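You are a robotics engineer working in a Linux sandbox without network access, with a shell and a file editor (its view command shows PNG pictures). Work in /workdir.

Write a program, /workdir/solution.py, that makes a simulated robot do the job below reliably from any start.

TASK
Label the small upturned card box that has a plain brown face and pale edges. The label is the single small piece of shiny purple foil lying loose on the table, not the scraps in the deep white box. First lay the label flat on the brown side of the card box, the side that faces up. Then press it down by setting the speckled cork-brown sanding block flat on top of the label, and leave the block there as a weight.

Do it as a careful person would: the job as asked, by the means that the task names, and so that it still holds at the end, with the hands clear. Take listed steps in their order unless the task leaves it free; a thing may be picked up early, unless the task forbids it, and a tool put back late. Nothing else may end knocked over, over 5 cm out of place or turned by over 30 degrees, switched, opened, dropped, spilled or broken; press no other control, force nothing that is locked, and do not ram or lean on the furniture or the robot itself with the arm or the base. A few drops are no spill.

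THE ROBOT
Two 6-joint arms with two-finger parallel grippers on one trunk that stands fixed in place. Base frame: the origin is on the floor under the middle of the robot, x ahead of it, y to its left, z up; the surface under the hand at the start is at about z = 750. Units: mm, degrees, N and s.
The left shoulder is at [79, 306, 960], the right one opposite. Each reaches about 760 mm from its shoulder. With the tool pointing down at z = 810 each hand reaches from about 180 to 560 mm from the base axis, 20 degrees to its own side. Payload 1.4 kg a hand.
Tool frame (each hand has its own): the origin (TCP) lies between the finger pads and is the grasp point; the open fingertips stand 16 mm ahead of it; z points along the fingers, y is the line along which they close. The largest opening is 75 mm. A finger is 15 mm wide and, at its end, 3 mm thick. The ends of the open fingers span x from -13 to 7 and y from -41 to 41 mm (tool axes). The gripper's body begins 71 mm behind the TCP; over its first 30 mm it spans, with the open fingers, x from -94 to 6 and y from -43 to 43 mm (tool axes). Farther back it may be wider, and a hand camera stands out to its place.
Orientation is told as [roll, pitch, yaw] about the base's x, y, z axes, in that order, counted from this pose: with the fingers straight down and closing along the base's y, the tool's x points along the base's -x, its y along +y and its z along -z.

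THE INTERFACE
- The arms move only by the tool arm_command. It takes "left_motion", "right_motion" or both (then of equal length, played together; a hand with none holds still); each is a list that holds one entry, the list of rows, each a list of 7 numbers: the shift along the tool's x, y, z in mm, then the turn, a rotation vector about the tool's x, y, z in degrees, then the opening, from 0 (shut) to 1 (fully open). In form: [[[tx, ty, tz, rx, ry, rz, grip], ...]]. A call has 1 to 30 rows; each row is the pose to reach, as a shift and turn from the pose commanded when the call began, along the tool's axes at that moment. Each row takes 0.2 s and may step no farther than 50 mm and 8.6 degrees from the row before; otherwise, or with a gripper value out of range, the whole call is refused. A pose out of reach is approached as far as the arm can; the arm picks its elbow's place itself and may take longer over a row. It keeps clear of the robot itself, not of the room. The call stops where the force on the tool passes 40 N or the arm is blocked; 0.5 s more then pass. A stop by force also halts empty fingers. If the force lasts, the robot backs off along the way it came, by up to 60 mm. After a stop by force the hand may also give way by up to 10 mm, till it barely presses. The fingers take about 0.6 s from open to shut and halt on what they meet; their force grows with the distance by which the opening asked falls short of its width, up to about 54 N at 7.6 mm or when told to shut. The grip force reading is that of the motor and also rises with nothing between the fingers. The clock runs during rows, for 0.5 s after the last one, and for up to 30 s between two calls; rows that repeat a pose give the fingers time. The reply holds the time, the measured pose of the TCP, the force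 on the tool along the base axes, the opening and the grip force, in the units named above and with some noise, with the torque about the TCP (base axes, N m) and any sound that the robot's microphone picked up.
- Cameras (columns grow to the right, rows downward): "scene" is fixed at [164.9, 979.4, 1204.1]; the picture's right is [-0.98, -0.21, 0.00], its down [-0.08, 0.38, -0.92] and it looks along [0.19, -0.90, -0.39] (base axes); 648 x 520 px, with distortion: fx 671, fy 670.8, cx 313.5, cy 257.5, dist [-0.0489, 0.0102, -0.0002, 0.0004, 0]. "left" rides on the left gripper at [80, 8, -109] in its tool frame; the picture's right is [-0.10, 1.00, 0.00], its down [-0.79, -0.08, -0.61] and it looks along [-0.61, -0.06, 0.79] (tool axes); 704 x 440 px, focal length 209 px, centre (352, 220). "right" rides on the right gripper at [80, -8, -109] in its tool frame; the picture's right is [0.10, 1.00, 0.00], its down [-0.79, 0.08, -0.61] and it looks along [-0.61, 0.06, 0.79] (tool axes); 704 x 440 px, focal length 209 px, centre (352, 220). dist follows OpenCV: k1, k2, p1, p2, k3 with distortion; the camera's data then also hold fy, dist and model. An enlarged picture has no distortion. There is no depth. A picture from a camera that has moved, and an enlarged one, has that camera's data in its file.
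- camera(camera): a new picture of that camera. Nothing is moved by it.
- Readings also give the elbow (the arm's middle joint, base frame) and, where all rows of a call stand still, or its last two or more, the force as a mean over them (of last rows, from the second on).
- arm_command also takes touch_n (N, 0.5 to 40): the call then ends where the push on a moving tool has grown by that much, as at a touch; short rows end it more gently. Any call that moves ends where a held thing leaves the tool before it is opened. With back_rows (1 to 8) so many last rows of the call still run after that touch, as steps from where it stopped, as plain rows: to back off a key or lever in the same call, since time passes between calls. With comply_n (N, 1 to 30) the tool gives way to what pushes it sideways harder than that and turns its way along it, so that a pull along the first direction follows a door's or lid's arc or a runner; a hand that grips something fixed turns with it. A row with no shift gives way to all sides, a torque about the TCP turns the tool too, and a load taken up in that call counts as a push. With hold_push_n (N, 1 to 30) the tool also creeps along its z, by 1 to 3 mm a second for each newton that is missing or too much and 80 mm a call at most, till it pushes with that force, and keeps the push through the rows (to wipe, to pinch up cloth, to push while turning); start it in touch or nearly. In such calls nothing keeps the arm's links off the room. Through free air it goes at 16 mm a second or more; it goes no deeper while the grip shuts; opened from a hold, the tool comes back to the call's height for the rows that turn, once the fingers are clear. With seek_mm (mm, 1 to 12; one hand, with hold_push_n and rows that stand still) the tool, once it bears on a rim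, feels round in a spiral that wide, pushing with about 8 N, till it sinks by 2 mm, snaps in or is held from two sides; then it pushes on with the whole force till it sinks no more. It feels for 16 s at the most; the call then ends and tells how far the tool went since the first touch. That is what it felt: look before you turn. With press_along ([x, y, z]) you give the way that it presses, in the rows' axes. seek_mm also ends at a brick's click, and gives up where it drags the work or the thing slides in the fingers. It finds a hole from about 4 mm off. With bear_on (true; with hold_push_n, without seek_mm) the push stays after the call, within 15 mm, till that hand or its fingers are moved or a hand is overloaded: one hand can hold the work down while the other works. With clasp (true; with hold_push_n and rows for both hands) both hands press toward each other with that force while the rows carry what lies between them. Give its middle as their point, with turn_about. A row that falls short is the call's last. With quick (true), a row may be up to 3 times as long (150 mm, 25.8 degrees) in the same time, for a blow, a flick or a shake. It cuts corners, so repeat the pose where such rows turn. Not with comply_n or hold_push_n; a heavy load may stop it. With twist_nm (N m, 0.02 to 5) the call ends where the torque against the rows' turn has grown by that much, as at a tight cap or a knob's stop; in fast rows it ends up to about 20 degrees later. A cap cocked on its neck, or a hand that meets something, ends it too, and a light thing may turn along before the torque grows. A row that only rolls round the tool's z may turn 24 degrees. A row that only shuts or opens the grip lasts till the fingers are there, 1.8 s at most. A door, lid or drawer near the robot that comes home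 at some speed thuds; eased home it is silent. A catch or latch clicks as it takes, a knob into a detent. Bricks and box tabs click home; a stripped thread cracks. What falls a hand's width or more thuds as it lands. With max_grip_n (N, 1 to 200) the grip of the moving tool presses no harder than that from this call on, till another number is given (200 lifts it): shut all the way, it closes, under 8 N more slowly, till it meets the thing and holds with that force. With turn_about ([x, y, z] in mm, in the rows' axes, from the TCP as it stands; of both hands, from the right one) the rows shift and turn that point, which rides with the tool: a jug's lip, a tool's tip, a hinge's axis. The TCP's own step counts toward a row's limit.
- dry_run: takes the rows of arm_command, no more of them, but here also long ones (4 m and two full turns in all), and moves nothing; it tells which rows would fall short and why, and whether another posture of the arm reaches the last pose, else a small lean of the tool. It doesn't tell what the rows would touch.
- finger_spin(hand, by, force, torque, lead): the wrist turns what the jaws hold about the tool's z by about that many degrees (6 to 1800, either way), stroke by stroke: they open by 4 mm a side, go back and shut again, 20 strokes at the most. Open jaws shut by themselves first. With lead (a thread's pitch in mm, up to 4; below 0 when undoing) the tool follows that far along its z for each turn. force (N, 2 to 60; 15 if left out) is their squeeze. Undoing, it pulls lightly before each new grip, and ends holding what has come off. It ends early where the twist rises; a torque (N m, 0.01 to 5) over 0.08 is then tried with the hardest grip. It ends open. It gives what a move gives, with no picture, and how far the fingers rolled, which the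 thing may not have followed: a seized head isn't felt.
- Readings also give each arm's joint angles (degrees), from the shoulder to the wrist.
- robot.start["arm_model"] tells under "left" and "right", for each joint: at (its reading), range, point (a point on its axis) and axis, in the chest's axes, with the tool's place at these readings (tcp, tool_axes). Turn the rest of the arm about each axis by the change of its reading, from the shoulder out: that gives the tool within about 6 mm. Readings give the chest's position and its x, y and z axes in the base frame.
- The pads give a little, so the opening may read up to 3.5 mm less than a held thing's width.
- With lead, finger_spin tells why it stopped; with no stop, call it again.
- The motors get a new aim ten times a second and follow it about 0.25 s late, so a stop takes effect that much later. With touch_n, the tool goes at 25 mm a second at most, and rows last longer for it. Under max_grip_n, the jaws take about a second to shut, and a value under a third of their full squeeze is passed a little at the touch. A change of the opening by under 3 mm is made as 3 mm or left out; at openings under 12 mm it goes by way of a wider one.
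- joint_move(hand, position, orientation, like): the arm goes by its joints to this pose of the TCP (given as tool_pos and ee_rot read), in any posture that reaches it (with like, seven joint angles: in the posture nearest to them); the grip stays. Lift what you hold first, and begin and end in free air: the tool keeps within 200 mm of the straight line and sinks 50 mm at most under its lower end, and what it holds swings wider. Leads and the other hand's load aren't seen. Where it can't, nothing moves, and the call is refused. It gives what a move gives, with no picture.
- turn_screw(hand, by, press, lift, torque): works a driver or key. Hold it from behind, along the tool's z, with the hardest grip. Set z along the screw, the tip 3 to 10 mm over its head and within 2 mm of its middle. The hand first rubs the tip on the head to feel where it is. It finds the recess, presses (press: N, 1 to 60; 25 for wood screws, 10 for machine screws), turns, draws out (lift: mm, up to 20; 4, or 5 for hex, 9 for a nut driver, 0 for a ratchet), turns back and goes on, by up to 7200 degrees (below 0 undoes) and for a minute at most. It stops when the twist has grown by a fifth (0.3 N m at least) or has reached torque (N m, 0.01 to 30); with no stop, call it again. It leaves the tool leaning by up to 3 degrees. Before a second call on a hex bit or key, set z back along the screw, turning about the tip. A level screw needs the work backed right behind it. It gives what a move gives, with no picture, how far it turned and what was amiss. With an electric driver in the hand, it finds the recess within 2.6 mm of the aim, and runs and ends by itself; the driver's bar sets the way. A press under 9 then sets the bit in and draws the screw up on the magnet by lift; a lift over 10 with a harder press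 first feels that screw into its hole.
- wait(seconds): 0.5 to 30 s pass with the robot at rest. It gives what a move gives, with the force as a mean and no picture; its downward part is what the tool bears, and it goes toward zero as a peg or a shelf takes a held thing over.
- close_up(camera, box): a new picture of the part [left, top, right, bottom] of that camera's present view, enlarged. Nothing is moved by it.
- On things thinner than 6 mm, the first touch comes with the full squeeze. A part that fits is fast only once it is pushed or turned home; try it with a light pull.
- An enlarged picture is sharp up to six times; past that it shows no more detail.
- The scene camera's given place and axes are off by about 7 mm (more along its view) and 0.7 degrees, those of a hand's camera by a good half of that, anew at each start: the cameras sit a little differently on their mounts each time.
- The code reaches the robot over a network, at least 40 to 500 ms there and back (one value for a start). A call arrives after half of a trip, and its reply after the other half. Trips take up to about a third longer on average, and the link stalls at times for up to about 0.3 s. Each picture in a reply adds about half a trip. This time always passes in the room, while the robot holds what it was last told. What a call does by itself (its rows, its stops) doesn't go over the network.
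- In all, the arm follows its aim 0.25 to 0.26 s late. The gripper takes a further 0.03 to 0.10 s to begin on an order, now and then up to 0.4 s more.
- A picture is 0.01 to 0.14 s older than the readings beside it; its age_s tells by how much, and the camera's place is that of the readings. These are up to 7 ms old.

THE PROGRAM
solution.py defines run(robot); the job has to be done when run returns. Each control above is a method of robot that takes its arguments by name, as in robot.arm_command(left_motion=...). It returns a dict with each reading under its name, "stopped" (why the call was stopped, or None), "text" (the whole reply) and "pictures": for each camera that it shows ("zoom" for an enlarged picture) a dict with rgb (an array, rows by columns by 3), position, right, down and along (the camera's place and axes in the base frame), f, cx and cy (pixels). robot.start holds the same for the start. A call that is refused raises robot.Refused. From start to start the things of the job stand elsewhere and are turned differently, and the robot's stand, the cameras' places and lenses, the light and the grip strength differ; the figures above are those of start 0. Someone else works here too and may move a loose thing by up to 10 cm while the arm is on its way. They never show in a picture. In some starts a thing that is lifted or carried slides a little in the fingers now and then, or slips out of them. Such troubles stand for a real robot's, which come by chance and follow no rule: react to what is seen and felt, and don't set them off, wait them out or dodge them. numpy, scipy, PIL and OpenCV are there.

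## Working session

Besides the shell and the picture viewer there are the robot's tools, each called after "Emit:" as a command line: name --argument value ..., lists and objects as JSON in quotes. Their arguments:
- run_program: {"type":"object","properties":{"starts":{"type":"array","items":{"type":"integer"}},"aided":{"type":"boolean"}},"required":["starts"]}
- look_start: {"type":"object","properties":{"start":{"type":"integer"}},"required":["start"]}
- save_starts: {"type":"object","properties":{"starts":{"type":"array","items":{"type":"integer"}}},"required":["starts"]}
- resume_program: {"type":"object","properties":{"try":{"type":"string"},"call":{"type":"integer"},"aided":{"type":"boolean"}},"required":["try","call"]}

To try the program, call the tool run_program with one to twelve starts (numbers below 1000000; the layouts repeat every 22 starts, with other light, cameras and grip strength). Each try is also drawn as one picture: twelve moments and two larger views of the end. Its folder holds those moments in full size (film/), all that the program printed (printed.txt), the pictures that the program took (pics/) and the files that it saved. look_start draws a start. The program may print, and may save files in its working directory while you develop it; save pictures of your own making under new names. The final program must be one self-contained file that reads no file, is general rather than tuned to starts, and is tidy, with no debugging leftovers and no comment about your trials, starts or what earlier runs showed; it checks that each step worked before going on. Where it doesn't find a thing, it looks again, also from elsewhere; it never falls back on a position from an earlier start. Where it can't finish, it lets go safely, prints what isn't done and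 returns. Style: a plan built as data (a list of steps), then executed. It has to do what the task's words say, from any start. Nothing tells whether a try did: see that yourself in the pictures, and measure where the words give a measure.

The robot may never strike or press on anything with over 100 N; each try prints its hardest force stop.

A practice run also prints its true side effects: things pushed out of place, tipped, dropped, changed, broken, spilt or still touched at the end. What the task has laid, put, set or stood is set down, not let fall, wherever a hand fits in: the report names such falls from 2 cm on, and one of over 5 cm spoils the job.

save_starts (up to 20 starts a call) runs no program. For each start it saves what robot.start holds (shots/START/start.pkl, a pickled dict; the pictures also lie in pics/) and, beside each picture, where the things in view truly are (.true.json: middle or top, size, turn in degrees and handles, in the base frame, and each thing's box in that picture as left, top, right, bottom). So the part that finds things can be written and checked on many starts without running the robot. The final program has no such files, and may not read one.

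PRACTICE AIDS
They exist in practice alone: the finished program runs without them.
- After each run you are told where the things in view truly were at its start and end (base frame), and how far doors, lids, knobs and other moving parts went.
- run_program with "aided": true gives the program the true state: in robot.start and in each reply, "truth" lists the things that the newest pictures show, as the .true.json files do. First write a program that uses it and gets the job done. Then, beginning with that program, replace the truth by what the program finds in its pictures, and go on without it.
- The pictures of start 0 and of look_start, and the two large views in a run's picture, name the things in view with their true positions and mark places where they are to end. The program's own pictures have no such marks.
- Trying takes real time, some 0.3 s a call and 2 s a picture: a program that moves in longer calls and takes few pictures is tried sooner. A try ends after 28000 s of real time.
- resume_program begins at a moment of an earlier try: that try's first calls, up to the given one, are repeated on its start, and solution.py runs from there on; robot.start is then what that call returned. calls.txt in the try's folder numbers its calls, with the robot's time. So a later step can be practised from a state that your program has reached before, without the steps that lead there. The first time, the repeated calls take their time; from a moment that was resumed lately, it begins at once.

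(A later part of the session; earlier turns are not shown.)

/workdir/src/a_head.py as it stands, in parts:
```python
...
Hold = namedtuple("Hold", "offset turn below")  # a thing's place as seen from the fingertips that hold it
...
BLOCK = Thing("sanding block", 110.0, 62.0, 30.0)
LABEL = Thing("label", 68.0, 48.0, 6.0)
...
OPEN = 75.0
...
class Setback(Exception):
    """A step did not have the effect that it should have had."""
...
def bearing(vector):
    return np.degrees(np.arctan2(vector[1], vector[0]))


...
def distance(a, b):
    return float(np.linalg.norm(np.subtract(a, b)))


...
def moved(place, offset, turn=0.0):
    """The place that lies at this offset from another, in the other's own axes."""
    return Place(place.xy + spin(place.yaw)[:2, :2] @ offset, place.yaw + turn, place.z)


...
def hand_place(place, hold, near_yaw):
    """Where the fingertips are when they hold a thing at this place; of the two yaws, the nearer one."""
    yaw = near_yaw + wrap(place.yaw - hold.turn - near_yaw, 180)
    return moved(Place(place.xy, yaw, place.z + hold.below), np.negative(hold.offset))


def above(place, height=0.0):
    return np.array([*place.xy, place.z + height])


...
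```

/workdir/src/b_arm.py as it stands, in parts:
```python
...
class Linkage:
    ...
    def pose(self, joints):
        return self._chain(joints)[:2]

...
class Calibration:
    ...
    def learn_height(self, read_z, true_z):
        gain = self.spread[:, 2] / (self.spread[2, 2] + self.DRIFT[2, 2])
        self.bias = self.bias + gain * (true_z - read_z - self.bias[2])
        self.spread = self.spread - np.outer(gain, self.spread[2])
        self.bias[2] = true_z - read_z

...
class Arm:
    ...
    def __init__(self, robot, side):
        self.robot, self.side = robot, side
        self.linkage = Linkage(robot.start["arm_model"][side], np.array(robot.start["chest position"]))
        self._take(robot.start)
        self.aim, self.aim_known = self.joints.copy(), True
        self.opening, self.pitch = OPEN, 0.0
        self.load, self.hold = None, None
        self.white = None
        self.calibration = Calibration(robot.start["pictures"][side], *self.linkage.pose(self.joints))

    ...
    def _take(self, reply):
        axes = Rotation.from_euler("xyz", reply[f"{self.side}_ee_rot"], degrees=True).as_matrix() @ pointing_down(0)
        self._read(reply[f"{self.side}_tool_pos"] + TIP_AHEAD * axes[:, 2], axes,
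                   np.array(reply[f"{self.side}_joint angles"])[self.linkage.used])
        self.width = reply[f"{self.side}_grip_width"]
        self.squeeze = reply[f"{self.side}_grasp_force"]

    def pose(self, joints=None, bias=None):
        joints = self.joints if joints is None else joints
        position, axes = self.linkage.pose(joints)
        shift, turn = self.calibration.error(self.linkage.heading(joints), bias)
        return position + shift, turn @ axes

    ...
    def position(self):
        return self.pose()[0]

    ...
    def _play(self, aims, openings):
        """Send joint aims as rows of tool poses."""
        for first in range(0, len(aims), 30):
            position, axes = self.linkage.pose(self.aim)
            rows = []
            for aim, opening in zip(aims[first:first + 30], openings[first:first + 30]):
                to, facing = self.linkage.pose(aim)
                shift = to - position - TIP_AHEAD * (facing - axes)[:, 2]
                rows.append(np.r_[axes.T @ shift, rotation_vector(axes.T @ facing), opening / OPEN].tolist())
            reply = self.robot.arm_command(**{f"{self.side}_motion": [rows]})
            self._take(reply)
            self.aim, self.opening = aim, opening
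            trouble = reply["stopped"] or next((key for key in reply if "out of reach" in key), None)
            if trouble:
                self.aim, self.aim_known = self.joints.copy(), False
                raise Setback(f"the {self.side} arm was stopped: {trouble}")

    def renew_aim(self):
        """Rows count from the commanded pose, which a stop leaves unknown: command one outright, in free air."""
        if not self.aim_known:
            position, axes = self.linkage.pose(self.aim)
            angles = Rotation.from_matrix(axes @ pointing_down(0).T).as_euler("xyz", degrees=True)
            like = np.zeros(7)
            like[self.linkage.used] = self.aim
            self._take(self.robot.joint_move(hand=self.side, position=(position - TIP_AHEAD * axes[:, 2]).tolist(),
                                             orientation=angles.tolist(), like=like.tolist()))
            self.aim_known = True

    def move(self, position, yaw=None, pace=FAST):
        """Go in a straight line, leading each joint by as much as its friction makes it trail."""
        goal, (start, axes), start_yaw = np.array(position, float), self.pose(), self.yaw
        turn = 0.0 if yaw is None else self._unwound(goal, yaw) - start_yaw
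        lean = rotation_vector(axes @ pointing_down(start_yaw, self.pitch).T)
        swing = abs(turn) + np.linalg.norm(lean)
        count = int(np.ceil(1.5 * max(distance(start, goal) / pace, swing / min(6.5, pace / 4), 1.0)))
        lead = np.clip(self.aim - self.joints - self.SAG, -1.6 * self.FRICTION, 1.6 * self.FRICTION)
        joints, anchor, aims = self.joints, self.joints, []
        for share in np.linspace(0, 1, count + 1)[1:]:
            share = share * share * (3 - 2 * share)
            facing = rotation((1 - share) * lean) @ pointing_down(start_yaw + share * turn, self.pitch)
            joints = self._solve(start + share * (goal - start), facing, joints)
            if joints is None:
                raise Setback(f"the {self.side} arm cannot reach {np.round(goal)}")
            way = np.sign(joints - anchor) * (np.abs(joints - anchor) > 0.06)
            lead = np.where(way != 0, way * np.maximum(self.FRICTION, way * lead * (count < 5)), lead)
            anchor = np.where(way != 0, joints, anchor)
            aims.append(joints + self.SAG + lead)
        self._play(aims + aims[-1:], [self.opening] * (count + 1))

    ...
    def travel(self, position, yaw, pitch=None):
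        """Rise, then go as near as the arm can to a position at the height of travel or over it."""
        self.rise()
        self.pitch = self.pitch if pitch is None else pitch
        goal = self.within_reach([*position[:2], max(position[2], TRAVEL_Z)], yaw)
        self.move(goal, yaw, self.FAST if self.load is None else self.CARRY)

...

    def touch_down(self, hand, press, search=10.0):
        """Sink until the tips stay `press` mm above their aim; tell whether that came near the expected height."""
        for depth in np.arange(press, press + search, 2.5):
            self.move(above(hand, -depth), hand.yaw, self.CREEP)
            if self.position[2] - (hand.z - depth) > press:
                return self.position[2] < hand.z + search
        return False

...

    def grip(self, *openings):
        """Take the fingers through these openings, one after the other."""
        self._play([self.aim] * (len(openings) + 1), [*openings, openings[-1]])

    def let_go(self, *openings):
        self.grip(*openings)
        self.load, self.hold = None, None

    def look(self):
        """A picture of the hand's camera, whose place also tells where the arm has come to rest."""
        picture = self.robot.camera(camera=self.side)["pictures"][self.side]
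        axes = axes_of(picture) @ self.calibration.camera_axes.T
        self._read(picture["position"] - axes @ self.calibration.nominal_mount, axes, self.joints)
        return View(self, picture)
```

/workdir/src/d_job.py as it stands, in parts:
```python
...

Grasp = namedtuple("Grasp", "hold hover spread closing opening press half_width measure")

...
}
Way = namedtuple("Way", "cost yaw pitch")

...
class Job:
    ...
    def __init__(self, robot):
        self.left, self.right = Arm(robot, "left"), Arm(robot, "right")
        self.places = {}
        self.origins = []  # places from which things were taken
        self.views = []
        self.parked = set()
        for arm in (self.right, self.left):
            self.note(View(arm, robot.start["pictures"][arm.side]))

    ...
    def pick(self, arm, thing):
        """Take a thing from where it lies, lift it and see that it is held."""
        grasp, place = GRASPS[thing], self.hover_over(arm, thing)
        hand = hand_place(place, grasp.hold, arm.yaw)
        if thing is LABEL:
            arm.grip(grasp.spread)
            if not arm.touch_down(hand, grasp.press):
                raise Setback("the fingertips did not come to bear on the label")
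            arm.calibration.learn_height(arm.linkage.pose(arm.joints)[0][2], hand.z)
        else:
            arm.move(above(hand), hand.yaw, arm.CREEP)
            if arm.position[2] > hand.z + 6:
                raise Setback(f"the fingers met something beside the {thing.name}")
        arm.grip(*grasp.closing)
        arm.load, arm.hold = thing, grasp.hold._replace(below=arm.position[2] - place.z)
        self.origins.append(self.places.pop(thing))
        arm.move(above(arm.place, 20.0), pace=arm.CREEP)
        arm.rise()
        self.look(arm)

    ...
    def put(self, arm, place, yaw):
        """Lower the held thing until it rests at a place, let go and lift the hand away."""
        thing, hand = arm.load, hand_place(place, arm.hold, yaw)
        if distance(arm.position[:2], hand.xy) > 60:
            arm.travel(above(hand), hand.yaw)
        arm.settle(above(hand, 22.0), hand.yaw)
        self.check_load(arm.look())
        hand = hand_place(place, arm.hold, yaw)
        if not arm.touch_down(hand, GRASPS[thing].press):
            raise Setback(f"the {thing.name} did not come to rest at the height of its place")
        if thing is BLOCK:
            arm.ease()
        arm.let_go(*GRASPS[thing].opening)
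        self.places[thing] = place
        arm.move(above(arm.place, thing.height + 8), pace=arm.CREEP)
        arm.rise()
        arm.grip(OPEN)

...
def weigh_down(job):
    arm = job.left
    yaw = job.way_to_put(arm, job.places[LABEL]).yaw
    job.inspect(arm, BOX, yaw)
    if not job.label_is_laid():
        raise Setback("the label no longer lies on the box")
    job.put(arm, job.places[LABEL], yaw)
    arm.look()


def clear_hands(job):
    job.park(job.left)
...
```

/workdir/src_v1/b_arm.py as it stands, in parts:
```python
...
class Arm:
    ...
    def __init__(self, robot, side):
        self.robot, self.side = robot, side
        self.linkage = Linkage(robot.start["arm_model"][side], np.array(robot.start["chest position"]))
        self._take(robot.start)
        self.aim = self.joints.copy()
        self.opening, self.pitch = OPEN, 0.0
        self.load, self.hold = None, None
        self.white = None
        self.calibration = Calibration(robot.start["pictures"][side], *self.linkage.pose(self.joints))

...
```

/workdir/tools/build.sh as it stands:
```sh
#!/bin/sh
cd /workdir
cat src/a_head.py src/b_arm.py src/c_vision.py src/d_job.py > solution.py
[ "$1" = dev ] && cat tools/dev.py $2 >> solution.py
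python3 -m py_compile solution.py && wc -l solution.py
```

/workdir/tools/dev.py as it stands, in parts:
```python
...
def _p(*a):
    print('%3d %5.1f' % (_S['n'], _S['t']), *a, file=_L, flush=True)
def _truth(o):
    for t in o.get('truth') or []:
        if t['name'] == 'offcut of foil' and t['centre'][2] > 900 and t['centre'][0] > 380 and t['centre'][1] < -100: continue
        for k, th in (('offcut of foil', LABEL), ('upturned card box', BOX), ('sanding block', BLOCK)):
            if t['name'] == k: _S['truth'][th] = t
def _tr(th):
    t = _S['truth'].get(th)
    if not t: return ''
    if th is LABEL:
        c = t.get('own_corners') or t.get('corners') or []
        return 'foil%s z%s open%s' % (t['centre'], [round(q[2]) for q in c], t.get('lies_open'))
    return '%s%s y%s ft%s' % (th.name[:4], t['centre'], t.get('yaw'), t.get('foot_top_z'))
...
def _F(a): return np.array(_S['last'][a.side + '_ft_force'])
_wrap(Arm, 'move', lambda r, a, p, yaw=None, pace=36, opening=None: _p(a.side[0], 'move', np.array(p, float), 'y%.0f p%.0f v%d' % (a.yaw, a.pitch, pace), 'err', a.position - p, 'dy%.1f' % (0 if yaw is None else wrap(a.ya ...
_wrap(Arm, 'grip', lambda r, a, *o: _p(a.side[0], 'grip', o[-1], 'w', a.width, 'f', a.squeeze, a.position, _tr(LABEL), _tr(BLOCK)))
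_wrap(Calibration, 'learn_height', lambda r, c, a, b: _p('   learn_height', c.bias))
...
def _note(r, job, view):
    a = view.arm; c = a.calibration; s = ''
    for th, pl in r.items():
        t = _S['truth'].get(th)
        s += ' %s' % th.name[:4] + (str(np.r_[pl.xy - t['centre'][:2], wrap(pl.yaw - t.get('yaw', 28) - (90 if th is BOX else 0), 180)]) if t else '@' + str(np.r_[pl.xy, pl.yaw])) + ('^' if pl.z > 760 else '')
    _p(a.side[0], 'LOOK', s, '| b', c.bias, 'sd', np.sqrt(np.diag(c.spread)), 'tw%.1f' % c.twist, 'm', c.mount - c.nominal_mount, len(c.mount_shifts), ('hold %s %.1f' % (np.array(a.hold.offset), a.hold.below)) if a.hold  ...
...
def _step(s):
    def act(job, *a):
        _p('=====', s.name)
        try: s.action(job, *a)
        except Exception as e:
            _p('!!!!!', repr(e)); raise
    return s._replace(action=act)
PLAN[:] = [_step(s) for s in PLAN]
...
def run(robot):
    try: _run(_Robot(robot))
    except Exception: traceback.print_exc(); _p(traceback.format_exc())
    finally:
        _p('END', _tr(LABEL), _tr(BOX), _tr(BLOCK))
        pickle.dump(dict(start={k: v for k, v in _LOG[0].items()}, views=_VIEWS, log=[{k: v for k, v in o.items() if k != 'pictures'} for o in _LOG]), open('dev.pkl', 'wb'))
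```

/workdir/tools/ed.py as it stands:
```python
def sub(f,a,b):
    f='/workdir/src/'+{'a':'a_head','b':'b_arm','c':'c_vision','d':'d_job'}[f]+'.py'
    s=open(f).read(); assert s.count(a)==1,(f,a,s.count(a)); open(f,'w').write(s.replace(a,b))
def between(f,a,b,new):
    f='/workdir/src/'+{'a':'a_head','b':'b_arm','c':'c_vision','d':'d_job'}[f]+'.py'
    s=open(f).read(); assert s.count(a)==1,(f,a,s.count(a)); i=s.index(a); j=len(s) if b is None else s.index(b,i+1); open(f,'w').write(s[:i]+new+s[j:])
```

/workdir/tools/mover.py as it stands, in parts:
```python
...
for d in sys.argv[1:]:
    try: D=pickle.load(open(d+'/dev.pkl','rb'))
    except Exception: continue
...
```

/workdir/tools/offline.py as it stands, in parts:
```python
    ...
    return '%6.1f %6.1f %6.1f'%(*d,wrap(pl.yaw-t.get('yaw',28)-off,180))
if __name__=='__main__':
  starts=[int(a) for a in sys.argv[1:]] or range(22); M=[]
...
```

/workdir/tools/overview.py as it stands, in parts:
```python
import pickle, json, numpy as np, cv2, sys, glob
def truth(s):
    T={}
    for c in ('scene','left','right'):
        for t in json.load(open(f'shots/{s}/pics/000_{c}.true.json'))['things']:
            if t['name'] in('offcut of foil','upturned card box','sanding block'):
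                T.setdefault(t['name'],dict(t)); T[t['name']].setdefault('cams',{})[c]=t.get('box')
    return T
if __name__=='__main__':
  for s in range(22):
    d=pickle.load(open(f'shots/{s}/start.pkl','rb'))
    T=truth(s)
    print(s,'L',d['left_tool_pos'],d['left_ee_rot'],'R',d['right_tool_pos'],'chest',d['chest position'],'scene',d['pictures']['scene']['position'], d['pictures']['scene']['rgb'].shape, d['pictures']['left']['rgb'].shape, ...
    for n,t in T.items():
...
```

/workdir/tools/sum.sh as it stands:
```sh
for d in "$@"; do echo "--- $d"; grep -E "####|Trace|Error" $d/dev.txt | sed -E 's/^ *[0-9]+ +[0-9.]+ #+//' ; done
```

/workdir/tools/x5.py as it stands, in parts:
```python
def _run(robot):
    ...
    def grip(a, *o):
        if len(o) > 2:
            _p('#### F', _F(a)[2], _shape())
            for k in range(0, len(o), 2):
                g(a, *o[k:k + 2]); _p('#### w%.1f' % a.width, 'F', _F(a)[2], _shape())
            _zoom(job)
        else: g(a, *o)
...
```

```bash
cd /workdir && PYTHONPATH=tools python3 - <<'EOF'
from ed import *
sub('b','''        self.aim, self.aim_known = self.joints.copy(), True
''','''        self.aim = self.joints.copy()
''')
sub('b','self.aim, self.aim_known = self.joints.copy(), False','self.aim = self.joints.copy()')
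between('b','''
    def renew_aim''','''
    def move(''','')
sub('b','''        self.squeeze = reply[f"{self.side}_grasp_force"]
''','')
between('b','    def touch_down','    def grip(','''    def touch_down(self, hand, press, search=12.0):
        """Sink at a place until the tips stay `press` mm above their aim, which has to be near its height."""
        for depth in np.arange(press, press + search, 2.5):
            self.move(above(hand, -depth), hand.yaw, self.CREEP)
            if self.position[2] > hand.z + search:
                break
            if self.position[2] - (hand.z - depth) > press:
                return
        raise Setback(f"the {self.side} hand did not come to bear at the height of {hand.z:.0f}")

''')
between('b','    def let_go','    def look','''    def let_go(self, *openings):
        self.load, self.hold = None, None
        self.grip(*openings)

''')
between('d','Grasp = namedtuple','Way = namedtuple','''FIRM, LIGHT = 5.0, 2.5  # how far the aim lies beyond a touch; a millimetre makes about a newton


def pinch_label(arm, hand, attempt):
    """Press both fingertips on the foil and draw them together, so that they hold it by a low ridge."""
    spread = min(28.0 + 6.0 * attempt, 46.0)
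    arm.grip(spread)
    arm.touch_down(hand, FIRM)
    arm.calibration.learn_height(arm.linkage.pose(arm.joints)[0][2], hand.z)
    arm.grip(*np.linspace(spread, 0.0, 7)[1:])


def spread_label(arm, hand):
    """Press the ridge down and part the fingertips on it, so that they draw the foil flat again."""
    arm.touch_down(hand, FIRM)
    arm.let_go(6.0, 12.0)
    arm.touch_down(hand, FIRM)
    arm.grip(18.0, 24.0, 30.0, 36.0)


def clasp_block(arm, hand, attempt):
    arm.move(above(hand), hand.yaw, arm.CREEP)
    if arm.position[2] > hand.z + 6:
        raise Setback("the fingers met something beside the sanding block")
    arm.grip(BLOCK.width + 6, BLOCK.width, BLOCK.width - 12)


def release_block(arm, hand):
    """Let go at the first light touch: a push on the block can squeeze the foil out from under it."""
    arm.touch_down(hand, LIGHT)
    arm.let_go(OPEN)


Grasp = namedtuple("Grasp", "hold hover half_width take release measure")

GRASPS = {
    LABEL: Grasp(Hold((0.0, 0.0), 90.0, 1.0), 20.0, 52.0, pinch_label, spread_label, label_hold),
    BLOCK: Grasp(Hold((4.0, 0.0), 0.0, 10.0), 34.0, 74.0, clasp_block, release_block, block_hold),
}
''')
between('d','''        hand = hand_place(place, grasp.hold, arm.yaw)
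        if thing is LABEL:''','''        arm.load, arm.hold = thing''','''        attempt, self.attempts[thing] = self.attempts[thing], self.attempts[thing] + 1
        grasp.take(arm, hand_place(place, grasp.hold, arm.yaw), attempt)
''')
sub('d','''        self.views = []
''','''        self.attempts = {LABEL: 0, BLOCK: 0}  # at picking up
        self.views = []
''')
between('d','''        hand = hand_place(place, arm.hold, yaw)
        if not arm.touch_down''','''        self.places[thing] = place''','''        GRASPS[thing].release(arm, hand_place(place, arm.hold, yaw))
''')
sub('d','''    job.put(arm, job.places[LABEL], yaw)
    arm.look()
''','''    job.put(arm, job.places[LABEL], yaw)
    arm.look()
    arm.travel(above(moved(job.places[LABEL]._replace(yaw=arm.yaw), (25.0, 0.0)), 100.0), arm.yaw)
    arm.look()
''')
EOF
python3 - <<'EOF'
import re
s=open('/workdir/tools/dev.py').read()
s=s.replace("'f', a.squeeze,","'F', _F(a)[2],")
s=s.replace('''        return 'foil%s z%s open%s' % (t['centre'], [round(q[2]) for q in c], t.get('lies_open'))''','''        c = np.array(c); y = bearing((c[2] - c[1] + c[3] - c[0])[:2])
        return 'foil%s L%.0f/%.0f W%.0f/%.0f y%.0f z%s o%.2f' % ([int(q) for q in t['centre']], distance(c[0,:2],c[3,:2]), distance(c[1,:2],c[2,:2]), distance(c[0,:2],c[1,:2]), distance(c[2,:2],c[3,:2]), y, [int(q) for q in c[:,2] - c[:,2].min()], t.get('lies_open'))''')
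s=s.replace('''def _truth(o):''','''def _lyaw(t):
    c = np.array(t['own_corners']); return bearing((c[2] - c[1] + c[3] - c[0])[:2])
def _truth(o):''')
s=s.replace("t.get('yaw', 28)","(_lyaw(t) if th is LABEL else t['yaw'])")
s=s.replace('''        try: s.action(job, *a)
''','''        try:
            s.action(job, *a)
            if s.name[:3] in ('pic', 'lay', 'set'): _p('####', s.name[:4], _tr(LABEL), _tr(BLOCK) if s.name[:3] == 'set' else '')
''').replace("_p('!!!!!', repr(e))","_p('####!!!!!', s.name, repr(e), _tr(LABEL))")
s=s.replace("_p('END', _tr","_p('#### END', 't%.0f' % _S['t'], _tr")
open('/workdir/tools/dev.py','w').write(s)
EOF
sh tools/build.sh dev
```

```text
1108 solution.py
```

Emit:
run_program --starts '[22,34,36,26]' --aided true

```text
start 22: the program ran to its end; ended at 118 s after 58 calls; force stops 0; side effects: none; picture: runs/021_start22/film.png
truly, at the start (base frame, mm): offcut of foil middle [325.0, 205.0, 754.0], its own corners [[283.0, 211.0, 761.0], [306.0, 169.0, 754.0], [367.0, 200.0, 756.0], [342.0, 241.0, 760.0]], 100% lying open; upturned card box middle [425.0, 447.0, 784.0], turned -60.0 degrees; sanding block middle [284.0, 40.0, 765.0], turned -77.0 degrees; free end of the tape middle [283.0, -178.0, 828.0], slid to 0.0 (shut 0.0, open 45.0); tape roll middle [367.0, -176.0, 808.0], turned to 0.0 degrees (shut 0.0, open 360.0); red tape dispenser middle [355.0, -176.0, 798.0], turned -89.0 degrees; wooden pot middle [440.0, 188.0, 758.0], turned -50.0 degrees; wooden pot lid middle [557.0, 12.0, 782.0], turned -108.0 degrees; wooden pot middle [555.0, -9.0, 779.0], turned -115.0 degrees; small patterned box middle [332.0, -247.0, 758.0], turned -92.0 degrees; wooden pot middle [549.0, 16.0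, 762.0], turned 8.0 degrees; wooden pot lid middle [553.0, -42.0, 774.0], turned -87.0 degrees; wooden pot middle [549.0, -19.0, 762.0], turned -61.0 degrees; wooden pot middle [547.0, -55.0, 762.0], turned -142.0 degrees; wooden pot middle [552.0, -77.0, 780.0], turned -95.0 degrees; wooden pot middle [545.0, -90.0, 762.0], turned -66.0 degrees
truly, at the end (base frame, mm): upturned card box middle [425.0, 447.0, 784.0], turned -60.0 degrees; sanding block middle [419.0, 444.0, 834.0], turned 25.0 degrees; red gift box lid middle [336.0, -366.0, 783.0], turned -93.0 degrees; free end of the tape middle [283.0, -178.0, 828.0], slid to 0.0 (shut 0.0, open 45.0); small patterned box middle [332.0, -247.0, 758.0], turned -92.0 degrees; offcut of foil middle [511.0, -316.0, 933.0], its own corners [[472.0, -277.0, 920.0], [499.0, -371.0, 932.0], [552.0, -355.0, 946.0], [526.0, -263.0, 927.0]], 100% lying open; tape roll middle [367.0, -176.0, 808.0], turned to 0.0 degrees (shut 0.0, open 360.0); ball of spoilt foil middle [499.0, -256.0, 910.0], turned 98.0 degrees; red tape dispenser middle [355.0, -176.0, 798.0], turned -89.0 degrees; ball of spoilt foil middle [548.0, -243.0, 910.0], turned 51.0 degrees; swivel lid middle [498.0, 343.0, 780.0], turned to 128.7 degrees (shut 0.0, open 135.0); wooden box middle [319.0, 630.0, 846.0], turned 159.0 degrees; wooden pot middle [440.0, 188.0, 758.0], turned -50.0 degrees; lattice lid middle [365.0, -568.0, 784.0], turned to -0.0 degrees (shut 0.0, open 100.0); wooden pot middle [498.0, 278.0, 761.0], turned -80.0 degrees; wooden box middle [500.0, 255.0, 763.0], turned -86.0 degrees
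truly, parts that move: free end of the tape slides from 0 (shut) to 45 (open) mm: 0 at the start, 0 to 0 on the way, 0 at the end; tape roll turns from 0 (shut) to 360 (open) degrees: 0 at the start, 0 to 0 on the way, 0 at the end; swivel lid turns from 0 (shut) to 135 (open) degrees: 128.7 at the start, 128.7 to 128.7 on the way, 128.7 at the end; lattice lid turns from 0 (shut) to 100 (open) degrees: -0 at the start, -0 to -0 on the way, -0 at the end; swivel lid turns from 0 (shut) to 135 (open) degrees: -0 at the start, -0 to -0 on the way, -0 at the end; swivel lid turns from 0 (shut) to 135 (open) degrees: 128.7 at the start, 128.7 to 128.7 on the way, 128.7 at the end; swivel lid turns from 0 (shut) to 135 (open) degrees: 0 at the start, 0 to 0 on the way, 0 at the end; swivel lid turns from 0 (shut) to 135 (open) degrees: -0 at the start, -0 to -0 on the way, -0 at the end
Done: the label lies on the box, under the sanding block.

start 34: the program ran to its end; ended at 398 s after 183 calls; force stops 0; side effects: none; picture: runs/021_start34/film.png
truly, at the start (base frame, mm): offcut of foil middle [275.0, 55.0, 754.0], its own corners [[233.0, 61.0, 761.0], [256.0, 19.0, 754.0], [317.0, 50.0, 756.0], [292.0, 91.0, 760.0]], 100% lying open; upturned card box middle [264.0, 207.0, 784.0], turned 153.0 degrees; sanding block middle [400.0, -86.0, 765.0], turned 89.0 degrees; wooden pot middle [390.0, 38.0, 758.0], turned -50.0 degrees; wooden pot lid middle [507.0, -137.0, 782.0], turned -108.0 degrees; wooden pot middle [505.0, -159.0, 779.0], turned -115.0 degrees; swivel lid middle [447.0, 193.0, 780.0], turned to 128.7 degrees (shut 0.0, open 135.0); wooden pot lid middle [503.0, -192.0, 774.0], turned -87.0 degrees; tape roll middle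 [317.0, -326.0, 808.0], turned to 0.0 degrees (shut 0.0, open 360.0); wooden pot middle [536.0, -150.0, 783.0], turned 123.0 degrees; free end of the tape middle [233.0, -328.0, 828.0], slid to 0.0 (shut 0.0, open 45.0); wooden pot middle [503.0, -227.0, 780.0], turned -95.0 degrees; wooden pot middle [535.0, -136.0, 762.0], turned 165.0 degrees; wooden pot lid middle [534.0, -177.0, 774.0], turned -86.0 degrees; red tape dispenser middle [305.0, -326.0, 798.0], turned -88.0 degrees; wooden pot middle [448.0, 128.0, 761.0], turned -80.0 degrees
truly, at the end (base frame, mm): upturned card box middle [264.0, 207.0, 784.0], turned 153.0 degrees; sanding block middle [266.0, 213.0, 834.0], turned -57.0 degrees; free end of the tape middle [233.0, -328.0, 828.0], slid to 0.0 (shut 0.0, open 45.0); tape roll middle [317.0, -326.0, 808.0], turned to 0.0 degrees (shut 0.0, open 360.0); wooden box middle [269.0, 480.0, 846.0], turned 159.0 degrees; swivel lid middle [273.0, 496.0, 851.0], turned to -0.0 degrees (shut 0.0, open 135.0); red tape dispenser middle [305.0, -326.0, 798.0], turned -88.0 degrees; ball of spoilt foil middle [449.0, -406.0, 910.0], turned 98.0 degrees; pressed wad of spoilt foil middle [427.0, -441.0, 871.0], turned 46.0 degrees; pressed wad of spoilt foil middle [447.0, -405.0, 871.0], turned 34.0 degrees; small patterned box middle [282.0, -397.0, 758.0], turned -92.0 degrees; swivel lid middle [397.0, 506.0, 866.0], turned to -0.0 degrees (shut 0.0, open 135.0); offcut of foil middle [462.0, -466.0, 933.0], its own corners [[422.0, -427.0, 920.0], [449.0, -521.0, 932.0], [502.0, -505.0, 946.0], [476.0, -413.0, 927.0]], 100% lying open; wooden box middle [310.0, 527.0, 823.0], turned -70.0 degrees; swivel lid middle [206.0, 512.0, 810.0], turned to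 -0.0 degrees (shut 0.0, open 135.0); wooden box middle [397.0, 506.0, 849.0], turned -157.0 degrees
truly, parts that move: swivel lid turns from 0 (shut) to 135 (open) degrees: 128.7 at the start, -0 to 128.7 on the way, 128.7 at the end; tape roll turns from 0 (shut) to 360 (open) degrees: 0 at the start, 0 to 0 on the way, 0 at the end; free end of the tape slides from 0 (shut) to 45 (open) mm: 0 at the start, 0 to 0 on the way, 0 at the end; swivel lid turns from 0 (shut) to 135 (open) degrees: 128.7 at the start, 128.7 to 128.7 on the way, 128.7 at the end; swivel lid turns from 0 (shut) to 135 (open) degrees: -0 at the start, -0 to -0 on the way, -0 at the end; swivel lid turns from 0 (shut) to 135 (open) degrees: -0 at the start, -0 to -0 on the way, -0 at the end; swivel lid turns from 0 (shut) to 135 (open) degrees: -0 at the start, -0 to -0 on the way, -0 at the end; swivel lid turns from 0 (shut) to 135 (open) degrees: 0 at the start, 0 to 0 on the way, 0 at the end
set the block on the label: the card box is not where it seemed to be
Done: the label lies on the box, under the sanding block.

start 36: the program ran to its end; ended at 97 s after 52 calls; force stops 0; side effects: none; picture: runs/021_start36/film.png
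truly, at the start (base frame, mm): offcut of foil middle [375.0, 155.0, 754.0], its own corners [[333.0, 161.0, 761.0], [356.0, 119.0, 754.0], [417.0, 150.0, 756.0], [392.0, 191.0, 760.0]], 100% lying open; upturned card box middle [335.0, 264.0, 784.0], turned 93.0 degrees; sanding block middle [349.0, -8.0, 765.0], turned -86.0 degrees; free end of the tape middle [333.0, -228.0, 828.0], slid to 0.0 (shut 0.0, open 45.0); swivel lid middle [548.0, 293.0, 780.0], turned to 128.7 degrees (shut 0.0, open 135.0); wooden pot middle [548.0, 228.0, 761.0], turned -80.0 degrees; wooden pot middle [490.0, 138.0, 758.0], turned -50.0 degrees; tape roll middle [417.0, -226.0, 808.0], turned to 0.0 degrees (shut 0.0, open 360.0); wooden box middle [550.0, 205.0, 763.0], turned -86.0 degrees; wooden box middle [369.0, 580.0, 846.0], turned 159.0 degrees; red tape dispenser middle [405.0, -226.0, 798.0], turned -89.0 degrees; swivel lid middle [373.0, 596.0, 851.0], turned to -0.0 degrees (shut 0.0, open 135.0); swivel lid middle [497.0, 606.0, 866.0], turned to -0.0 degrees (shut 0.0, open 135.0); small patterned box middle [382.0, -297.0, 758.0], turned -92.0 degrees; wooden box middle [497.0, 606.0, 849.0], turned -157.0 degrees; wooden box middle [410.0, 627.0, 823.0], turned -70.0 degrees
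truly, at the end (base frame, mm): upturned card box middle [335.0, 264.0, 784.0], turned 93.0 degrees; sanding block middle [331.0, 266.0, 834.0], turned 3.0 degrees; free end of the tape middle [333.0, -228.0, 828.0], slid to 0.0 (shut 0.0, open 45.0); red gift box lid middle [386.0, -416.0, 783.0], turned -93.0 degrees; tape roll middle [417.0, -226.0, 808.0], turned to 0.0 degrees (shut 0.0, open 360.0); small patterned box middle [382.0, -297.0, 758.0], turned -92.0 degrees; red tape dispenser middle [405.0, -226.0, 798.0], turned -89.0 degrees; wooden box middle [369.0, 580.0, 846.0], turned 159.0 degrees; swivel lid middle [373.0, 596.0, 851.0], turned to -0.0 degrees (shut 0.0, open 135.0); swivel lid middle [548.0, 293.0, 780.0], turned to 128.7 degrees (shut 0.0, open 135.0); swivel lid middle [497.0, 606.0, 866.0], turned to -0.0 degrees (shut 0.0, open 135.0); wooden pot middle [490.0, 138.0, 758.0], turned -50.0 degrees; wooden box middle [497.0, 606.0, 849.0], turned -157.0 degrees; lattice lid middle [415.0, -618.0, 784.0], turned to -0.0 degrees (shut 0.0, open 100.0); wooden pot middle [548.0, 228.0, 761.0], turned -80.0 degrees; ribbon reel middle [583.0, -318.0, 774.0], turned -90.0 degrees
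truly, parts that move: free end of the tape slides from 0 (shut) to 45 (open) mm: 0 at the start, 0 to 0 on the way, 0 at the end; swivel lid turns from 0 (shut) to 135 (open) degrees: 128.7 at the start, 128.7 to 128.7 on the way, 128.7 at the end; tape roll turns from 0 (shut) to 360 (open) degrees: 0 at the start, 0 to 0 on the way, 0 at the end; swivel lid turns from 0 (shut) to 135 (open) degrees: -0 at the start, -0 to -0 on the way, -0 at the end; swivel lid turns from 0 (shut) to 135 (open) degrees: -0 at the start, -0 to -0 on the way, -0 at the end; swivel lid turns from 0 (shut) to 135 (open) degrees: 128.7 at the start, -0 to 128.7 on the way, -0 at the end; lattice lid turns from 0 (shut) to 100 (open) degrees: -0 at the start, -0 to -0 on the way, -0 at the end
Done: the label lies on the box, under the sanding block.

start 26: the program ran to its end; ended at 106 s after 55 calls; force stops 0; side effects: none; picture: runs/021_start26/film.png
truly, at the start (base frame, mm): offcut of foil middle [325.0, 5.0, 754.0], its own corners [[283.0, 11.0, 761.0], [306.0, -31.0, 754.0], [367.0, 0.0, 756.0], [342.0, 41.0, 760.0]], 100% lying open; upturned card box middle [363.0, 238.0, 784.0], turned 142.0 degrees; sanding block middle [276.0, -87.0, 765.0], turned -80.0 degrees; wooden pot middle [440.0, -12.0, 758.0], turned -50.0 degrees; wooden pot lid middle [557.0, -188.0, 782.0], turned -108.0 degrees; wooden pot middle [555.0, -209.0, 779.0], turned -115.0 degrees; tape roll middle [367.0, -376.0, 808.0], turned to 0.0 degrees (shut 0.0, open 360.0); swivel lid middle [497.0, 143.0, 780.0], turned to 128.7 degrees (shut 0.0, open 135.0); free end of the tape middle [283.0, -378.0, 828.0], slid to 0.0 (shut 0.0, open 45.0); wooden pot middle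 [586.0, -200.0, 783.0], turned 123.0 degrees; wooden pot middle [585.0, -186.0, 762.0], turned 165.0 degrees; wooden pot lid middle [584.0, -227.0, 774.0], turned -86.0 degrees; red tape dispenser middle [355.0, -376.0, 798.0], turned -89.0 degrees; wooden pot lid middle [583.0, -264.0, 776.0], turned -90.0 degrees; wooden pot middle [498.0, 78.0, 761.0], turned -80.0 degrees; wooden box middle [500.0, 55.0, 763.0], turned -86.0 degrees
truly, at the end (base frame, mm): upturned card box middle [363.0, 238.0, 784.0], turned 142.0 degrees; sanding block middle [366.0, 237.0, 834.0], turned 47.0 degrees; free end of the tape middle [283.0, -378.0, 828.0], slid to 0.0 (shut 0.0, open 45.0); wooden box middle [319.0, 430.0, 846.0], turned 159.0 degrees; swivel lid middle [323.0, 446.0, 851.0], turned to -0.0 degrees (shut 0.0, open 135.0); tape roll middle [367.0, -376.0, 808.0], turned to 0.0 degrees (shut 0.0, open 360.0); swivel lid middle [256.0, 462.0, 810.0], turned to -0.0 degrees (shut 0.0, open 135.0); wooden box middle [257.0, 478.0, 809.0], turned 169.0 degrees; swivel lid middle [258.0, 496.0, 809.0], turned to 0.0 degrees (shut 0.0, open 135.0); wooden box middle [360.0, 477.0, 823.0], turned -70.0 degrees; red tape dispenser middle [355.0, -376.0, 798.0], turned -89.0 degrees; swivel lid middle [290.0, 521.0, 827.0], turned to -0.0 degrees (shut 0.0, open 135.0); wooden box middle [259.0, 512.0, 809.0], turned 173.0 degrees; wooden box middle [306.0, 523.0, 827.0], turned -82.0 degrees; swivel lid middle [311.0, 564.0, 881.0], turned to 0.0 degrees (shut 0.0, open 135.0); swivel lid middle [447.0, 456.0, 866.0], turned to -0.0 degrees (shut 0.0, open 135.0)
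truly, parts that move: tape roll turns from 0 (shut) to 360 (open) degrees: 0 at the start, 0 to 0 on the way, 0 at the end; swivel lid turns from 0 (shut) to 135 (open) degrees: 128.7 at the start, 128.7 to 128.7 on the way, 128.7 at the end; free end of the tape slides from 0 (shut) to 45 (open) mm: 0 at the start, 0 to 0 on the way, 0 at the end; swivel lid turns from 0 (shut) to 135 (open) degrees: 128.7 at the start, 128.7 to 128.7 on the way, 128.7 at the end; swivel lid turns from 0 (shut) to 135 (open) degrees: -0 at the start, -0 to -0 on the way, -0 at the end; swivel lid turns from 0 (shut) to 135 (open) degrees: -0 at the start, -0 to -0 on the way, -0 at the end; swivel lid turns from 0 (shut) to 135 (open) degrees: 0 at the start, 0 to 0 on the way, 0 at the end; swivel lid turns from 0 (shut) to 135 (open) degrees: 0 at the start, 0 to 0 on the way, 0 at the end
Done: the label lies on the box, under the sanding block.
```

```bash
cd /workdir && sh tools/sum.sh runs/021_* | cut -c1-220; grep -n "set the block" runs/021_start34/dev.txt; grep -A70 "===== set the block" runs/021_start34/dev.txt | grep -E "LOOK|=====|!!!" | head -40 | cut -c1-200
```

```text
--- runs/021_start22
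 pick foil[329, 208, 864] L46/49 W42/38 y26 z[1, 1, 0, 4] o0.71 
 lay  foil[419, 445, 823] L60/55 W44/41 y27 z[2, 4, 3, 0] o0.90 
 pick foil[419, 445, 823] L60/55 W44/41 y27 z[2, 4, 3, 0] o0.90 
 set  foil[433, 452, 819] L65/60 W50/49 y26 z[0, 0, 0, 0] o1.00 sand[419.0, 444.0, 834.0] y25.0 ft[819.0, 849.0]
 END t118 foil[433, 452, 819] L65/60 W50/49 y26 z[0, 0, 0, 0] o1.00 card[425.0, 447.0, 784.0] y-60.0 ft[750.0, 819.0] sand[419.0, 444.0, 834.0] y25.0 ft[819.0, 849.0]
--- runs/021_start26
 pick foil[323, 9, 862] L42/43 W48/38 y29 z[0, 7, 11, 6] o0.66 
 lay  foil[363, 232, 823] L51/57 W48/42 y50 z[0, 4, 7, 9] o0.82 
 pick foil[363, 232, 823] L51/57 W48/42 y50 z[0, 4, 7, 9] o0.82 
 set  foil[363, 234, 819] L48/65 W49/49 y51 z[0, 0, 0, 0] o0.94 sand[366.0, 237.0, 834.0] y47.0 ft[819.0, 849.0]
 END t106 foil[363, 234, 819] L48/65 W49/49 y51 z[0, 0, 0, 0] o0.94 card[363.0, 238.0, 784.0] y142.0 ft[750.0, 819.0] sand[366.0, 237.0, 834.0] y47.0 ft[819.0, 849.0]
--- runs/021_start34
 pick foil[275, 59, 864] L45/44 W49/45 y30 z[0, 4, 9, 2] o0.73 
 lay  foil[261, 193, 823] L51/48 W49/43 y63 z[0, 3, 9, 4] o0.77 
 pick foil[261, 193, 823] L51/48 W49/43 y63 z[0, 3, 9, 4] o0.77 
!!!!! set the block on the label Setback('the card box is not where it seemed to be') foil[261, 193, 823] L51/48 W49/43 y63 z[0, 3, 9, 4] o0.77
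 pick foil[264, 194, 866] L23/27 W46/43 y51 z[0, 5, 5, 11] o0.40 
 lay  foil[266, 212, 823] L27/29 W44/44 y36 z[2, 0, 0, 5] o0.42 
 pick foil[266, 212, 823] L27/29 W44/44 y36 z[2, 0, 0, 5] o0.42 
 set  foil[259, 198, 819] L25/34 W46/43 y35 z[1, 1, 0, 0] o0.44 sand[266.0, 213.0, 834.0] y-57.0 ft[819.0, 850.0]
 END t398 foil[259, 198, 819] L25/34 W46/43 y35 z[1, 1, 0, 0] o0.44 card[264.0, 207.0, 784.0] y153.0 ft[750.0, 819.0] sand[266.0, 213.0, 834.0] y-57.0 ft[819.0, 850.0]
--- runs/021_start36
 pick foil[379, 156, 865] L50/44 W49/45 y25 z[0, 6, 7, 12] o0.74 
 lay  foil[332, 264, 823] L67/63 W48/41 y1 z[0, 0, 4, 6] o0.98 
 pick foil[332, 264, 823] L67/63 W48/41 y1 z[0, 0, 4, 6] o0.98 
 set  foil[354, 264, 819] L68/63 W50/49 y1 z[0, 0, 0, 0] o1.00 sand[331.0, 266.0, 834.0] y3.0 ft[819.0, 849.0]
 END t97 foil[354, 264, 819] L68/63 W50/49 y1 z[0, 0, 0, 0] o1.00 card[335.0, 264.0, 784.0] y93.0 ft[750.0, 819.0] sand[331.0, 266.0, 834.0] y3.0 ft[819.0, 849.0]
74: 63 130.0 ===== set the block on the label
113:103 236.6 ####!!!!! set the block on the label Setback('the card box is not where it seemed to be') foil[261, 193, 823] L51/48 W49/43 y63 z[0, 3, 9, 4] o0.77
184:166 365.9 ===== set the block on the label
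 63 130.0 ===== set the block on the label
 65 137.5 l LOOK  | b [ 1.1 -2.3  1.9] sd [ 0.6  0.6  0.9] tw-2.3 m [ 1.7 -1.9  2.9] 5 hold [ 4.7  0. ] 8.3
 67 144.5 l LOOK  labe[  1.1 -15.1  -2.3] | b [ 1.1 -2.3  1.9] sd [ 0.6  0.6  0.9] tw-2.3 m [ 1.7 -1.9  2.9] 5 hold [ 4.7  0. ] 8.3
 69 148.9 l LOOK  labe[ 20.9 -38.   47.3] | b [ 1.1 -2.3  1.9] sd [ 0.6  0.6  0.9] tw-2.3 m [ 1.7 -1.9  2.9] 5 hold [ 4.7  0. ] 8.3
 71 155.8 l LOOK  labe[ 25.7   5.4 -23.6] | b [ 1.1 -2.3  1.9] sd [ 0.6  0.6  0.9] tw-2.3 m [ 1.7 -1.9  2.9] 5 hold [ 4.7  0. ] 8.3
 73 161.2 l LOOK  labe[  9.3 -22.5  21.6] | b [ 1.1 -2.3  1.9] sd [ 0.6  0.6  0.9] tw-2.3 m [ 1.7 -1.9  2.9] 5 hold [ 4.7  0. ] 8.3
 75 165.7 l LOOK  | b [ 1.1 -2.3  1.9] sd [ 0.6  0.6  0.9] tw-2.3 m [ 1.7 -1.9  2.9] 5 hold [ 4.2  0. ] 8.3
 79 173.8 r LOOK  card[-1.4  2.2  0.3] labe[-1.3  1.4  0.4]^ | b [-0.5 -0.8  3.7] sd [ 0.3  0.3  1.5] tw2.8 m [ 2.2  0.1  0.1] 4 
 84 187.0 l LOOK  | b [ 1.1 -2.3  1.9] sd [ 0.6  0.6  0.9] tw-2.3 m [ 1.7 -1.9  2.9] 5 hold [ 4.2  0. ] 8.3
 86 194.1 l LOOK  labe[  1.1 -15.4  -2. ] | b [ 1.1 -2.3  1.9] sd [ 0.6  0.6  0.9] tw-2.3 m [ 1.7 -1.9  2.9] 5 hold [ 4.2  0. ] 8.3
 88 198.6 l LOOK  labe[ 20.8 -38.6  47.4] | b [ 1.1 -2.3  1.9] sd [ 0.6  0.6  0.9] tw-2.3 m [ 1.7 -1.9  2.9] 5 hold [ 4.2  0. ] 8.3
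 90 205.4 l LOOK  labe[ 25.7   5.6 -23.5] | b [ 1.1 -2.3  1.9] sd [ 0.6  0.6  0.9] tw-2.3 m [ 1.7 -1.9  2.9] 5 hold [ 4.2  0. ] 8.3
 92 211.0 l LOOK  labe[  8.8 -22.3  21.5] | b [ 1.1 -2.3  1.9] sd [ 0.6  0.6  0.9] tw-2.3 m [ 1.7 -1.9  2.9] 5 hold [ 4.2  0. ] 8.3
 94 215.4 l LOOK  | b [ 1.1 -2.3  1.9] sd [ 0.6  0.6  0.9] tw-2.3 m [ 1.7 -1.9  2.9] 5 hold [ 4.1  0. ] 8.3
 98 223.3 r LOOK  card[-1.3  2.3  0.2] labe[-0.8  1.9  3.3]^ | b [-0.5 -1.   3.3] sd [ 0.3  0.2  1.8] tw2.8 m [ 2.2  0.1  0.2] 5 
103 236.6 l LOOK  | b [ 1.1 -2.3  1.9] sd [ 0.6  0.6  0.9] tw-2.3 m [ 1.7 -1.9  2.9] 5 hold [ 4.1  0. ] 8.3
103 236.6 ####!!!!! set the block on the label Setback('the card box is not where it seemed to be') foil[261, 193, 823] L51/48 W49/43 y63 z[0, 3, 9, 4] o0.77
104 236.6 ===== find the card box
106 244.4 l LOOK  labe[  0.9 -15.4  -3. ] | b [ 1.1 -2.3  1.9] sd [ 0.6  0.6  0.9] tw-2.3 m [ 1.7 -1.9  2.9] 5 hold [ 4.1  0. ] 8.3
108 249.3 l LOOK  labe[ 21.2 -37.4  47.2] | b [ 1.1 -2.3  1.9] sd [ 0.6  0.6  0.9] tw-2.3 m [ 1.7 -1.9  2.9] 5 hold [ 4.1  0. ] 8.3
110 256.4 l LOOK  labe[ 25.9   5.3 -23.4] | b [ 1.1 -2.3  1.9] sd [ 0.6  0.6  0.9] tw-2.3 m [ 1.7 -1.9  2.9] 5 hold [ 4.1  0. ] 8.3
112 261.8 l LOOK  labe[  9.4 -22.7  21.8] | b [ 1.1 -2.3  1.9] sd [ 0.6  0.6  0.9] tw-2.3 m [ 1.7 -1.9  2.9] 5 hold [ 4.1  0. ] 8.3
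114 266.5 l LOOK  | b [ 1.1 -2.3  1.9] sd [ 0.6  0.6  0.9] tw-2.3 m [ 1.7 -1.9  2.9] 5 hold [ 4.1  0. ] 8.3
118 274.6 r LOOK  card[-1.2  1.9  0.3] labe[ 1.   2.6  7.5]^ | b [-0.5 -1.   2.8] sd [ 0.3  0.2  1.9] tw2.8 m [ 2.2  0.1  0.2] 6 
122 284.9 l LOOK  card[ 1.2 -0.4 -2. ] labe[ 0.3  0.4 -3. ]^ | b [ 1.9 -1.4  1.5] sd [ 0.3  0.3  0.9] tw-2.2 m [ 1.7 -1.9  2.9] 5 hold [ 4.1  0. ] 8.3
122 284.9 ===== bring the label within reach
123 284.9 l LOOK  card[ 1.2 -0.2 -2. ] labe[ 0.   0.6 -3.4]^ | b [ 2.  -1.2  1. ] sd [ 0.3  0.3  0.9] tw-2.2 m [ 1.7 -1.9  2.9] 5 hold [ 4.1  0. ] 8.3
132 307.8 ===== pick up the label
166 365.9 ===== set the block on the label
168 371.4 l LOOK  card[-1.1  0.2 -1.1] | b [ 1.2 -2.3  1.2] sd [ 0.5  0.6  1. ] tw-1.6 m [ 1.7 -1.9  2.8] 10 hold [ 4.4  0. ] 7.5
181 392.4 ===== take the hands clear
```

```bash
cd /workdir && cat > tools/vw.py <<'EOF'
# vw.py run n1 n2 ... : montage of the hand pictures taken at these call numbers
import sys,pickle,cv2,numpy as np
def load(d): return pickle.load(open(d+'/dev.pkl','rb'))
if __name__=='__main__':
    ims=[];D=None
    for a in sys.argv[1:]:
        if not a.isdigit(): D=load(a);name=a[5:];continue
        for v in D['views']:
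            if v['n']==int(a):
                im=np.ascontiguousarray(v['pic']['rgb'][...,::-1]); cv2.putText(im,f"{name} {a} {v['side']}",(5,18),0,0.55,(0,255,255),1,cv2.LINE_AA); ims.append(im)
    if len(ims)%2: ims.append(ims[0]*0)
    cv2.imwrite('/workdir/view/a.png',np.vstack([np.hstack(ims[i:i+2]) for i in range(0,len(ims),2)]))
EOF
python3 tools/vw.py runs/021_start34 65 67 69 122; sed -n '/===== set the block/,$p' runs/021_start36/dev.txt | cut -c1-250; sed -n 74,78p runs/021_start34/dev.txt | cut -c1-200; cat tools/offline.py | head -50
```

```text
 38  70.9 ===== set the block on the label
 39  77.4 l move [ 364.6  156.8  889. ] y2 p0 v22 err [ 0.5  0.1 -2.2] dy-0.0 F [ 4.7 -2.  -0.9] w61.1 sand[369.0, 154.0, 895.0] y2.0 ft[877.0, 912.0]
 40  77.4 l LOOK  card[ 0.3  2.6 -1. ] labe[ 1.3  2.4  0.7]^ | b [-0.2 -2.2  2.6] sd [ 0.4  0.3  0.9] tw-0.5 m [ 4.1  0.5 -2.3] 5 hold [ 5.8  0. ] 8.0
 41  80.5 l move [ 327.5  266.2  864. ] y2 p0 v22 err [-0.5  0.8 -1.4] dy-0.0 F [ 4.2  0.  -0.5] w61.1 sand[331.0, 266.0, 865.0] y3.0 ft[847.0, 883.0]
 42  82.0 l move [ 327.5  266.2  849. ] y2 p0 v10 err [-1.   0.8 -2.1] dy0.1 F [ 0.5 -1.   1.2] w61.1 sand[331.0, 266.0, 849.0] y3.0 ft[832.0, 867.0]
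 44  84.9 l move [ 333.   266.4  824.5] y2 p0 v5 err [-5.6 -0.2  7.5] dy-0.0 F [-1.6 -0.1  8.2] w61.1 sand[332.0, 265.0, 835.0] y3.0 ft[818.0, 852.0]
 45  86.6 l grip 75.0 w 74.9 F 0.9 [ 325.8  266.2  833.1] foil[354, 264, 819] L68/63 W50/49 y1 z[0, 0, 0, 0] o1.00 sand[331.0, 266.0, 834.0] y3.0 ft[819.0, 849.0]
 46  89.9 l move [ 325.8  266.2  871.1] y2 p0 v5 err [-0.9 -0.4 -0.1] dy0.0 F [-0.1  1.7 -2.8] w74.9 
 47  91.0 l grip 75.0 w 74.9 F -2.1 [ 324.9  265.8  871. ] foil[354, 264, 819] L68/63 W50/49 y1 z[0, 0, 0, 0] o1.00 sand[331.0, 266.0, 834.0] y3.0 ft[819.0, 849.0]
 49  92.8 l move [ 358.3  267.2  919. ] y2 p0 v36 err [-1.4  0.6 -1.3] dy-0.1 F [-4.   0.4 -2.2] w74.9 
 50  92.8 #### set  foil[354, 264, 819] L68/63 W50/49 y1 z[0, 0, 0, 0] o1.00 sand[331.0, 266.0, 834.0] y3.0 ft[819.0, 849.0]
 50  92.8 ===== take the hands clear
 51  94.7 l move [ 357.1  267.6  975. ] y2 p0 v36 err [ 0.1  0.1  0.4] dy-0.0 F [ 0.6 -0.2 -1.8] w74.9 
 52  96.8 l move [ 260.  340.  975.] y-0 p0 v36 err [-1.7 -1.2  0.4] dy-0.2 F [ 1.6  0.3 -0.8] w74.9 
 52  96.8 #### END t97 foil[354, 264, 819] L68/63 W50/49 y1 z[0, 0, 0, 0] o1.00 card[335.0, 264.0, 784.0] y93.0 ft[750.0, 819.0] sand[331.0, 266.0, 834.0] y3.0 ft[819.0, 849.0]
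 63 130.0 ===== set the block on the label
 64 137.5 l move [ 251.9  261.9  889. ] y-109 p0 v22 err [-0.   0.8 -0.1] dy-0.0 F [ 2.5 -1.7  0. ] w61.6 sand[253.0, 259.0, 902.0] y-106.0 ft[885.0, 920.0]
 65 137.5 l LOOK  | b [ 1.1 -2.3  1.9] sd [ 0.6  0.6  0.9] tw-2.3 m [ 1.7 -1.9  2.9] 5 hold [ 4.7  0. ] 8.3
 66 144.5 l move [ 330.  230.  950.] y-15 p0 v22 err [-0.3  0.  -1.7] dy-0.2 F [-3.6 -0.3 -2.9] w61.6 sand[334.0, 229.0, 960.0] y-13.0 ft[942.0, 977.0]
 67 144.5 l LOOK  labe[  1.1 -15.1  -2.3] | b [ 1.1 -2.3  1.9] sd [ 0.6  0.6  0.9] tw-2.3 m [ 1.7 -1.9  2.9] 5 hold [ 4.7  0. ] 8.3
import sys,pickle,time,glob,json
sys.path.insert(0,'tools')
exec(''.join(open(f'src/{n}.py').read() for n in('a_head','b_arm','c_vision')))
from overview import truth
np.set_printoptions(precision=1,suppress=True,linewidth=200,sign=' ')
class Fake:
    def __init__(s,start): s.start=start
def err(pl,t,off=0):
    if pl is None: return '        none        '
    d=pl.xy-t['centre'][:2]
    return '%6.1f %6.1f %6.1f'%(*d,wrap(pl.yaw-t.get('yaw',28)-off,180))
if __name__=='__main__':
  starts=[int(a) for a in sys.argv[1:]] or range(22); M=[]
  for s in starts:
    d=pickle.load(open(f'shots/{s}/start.pkl','rb')); T=truth(s)
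    for h in('left','right'):
        t=time.time(); A=Arm(Fake(d),h); v=View(A,d['pictures'][h]); c=A.calibration
        b=find_solid(v,BOX); k=find_solid(v,BLOCK); l=find_label(v,TABLE_Z)
        M+=c.mount_shifts
        print('%3d'%s,h[0],'box',err(b,T['upturned card box'],90),'| blk',err(k,T['sanding block']),'| lab',err(l and l.place,T['offcut of foil']),('%3d %3d %d'%(l.length,l.width,l.whole) if l else ' '*9),'bias',c.bias,'m',c.mount_shifts[0] if c.mount_shifts else None,'%.1fs'%(time.time()-t))
  print(np.mean(M,0),np.std(M,0),len(M))
```

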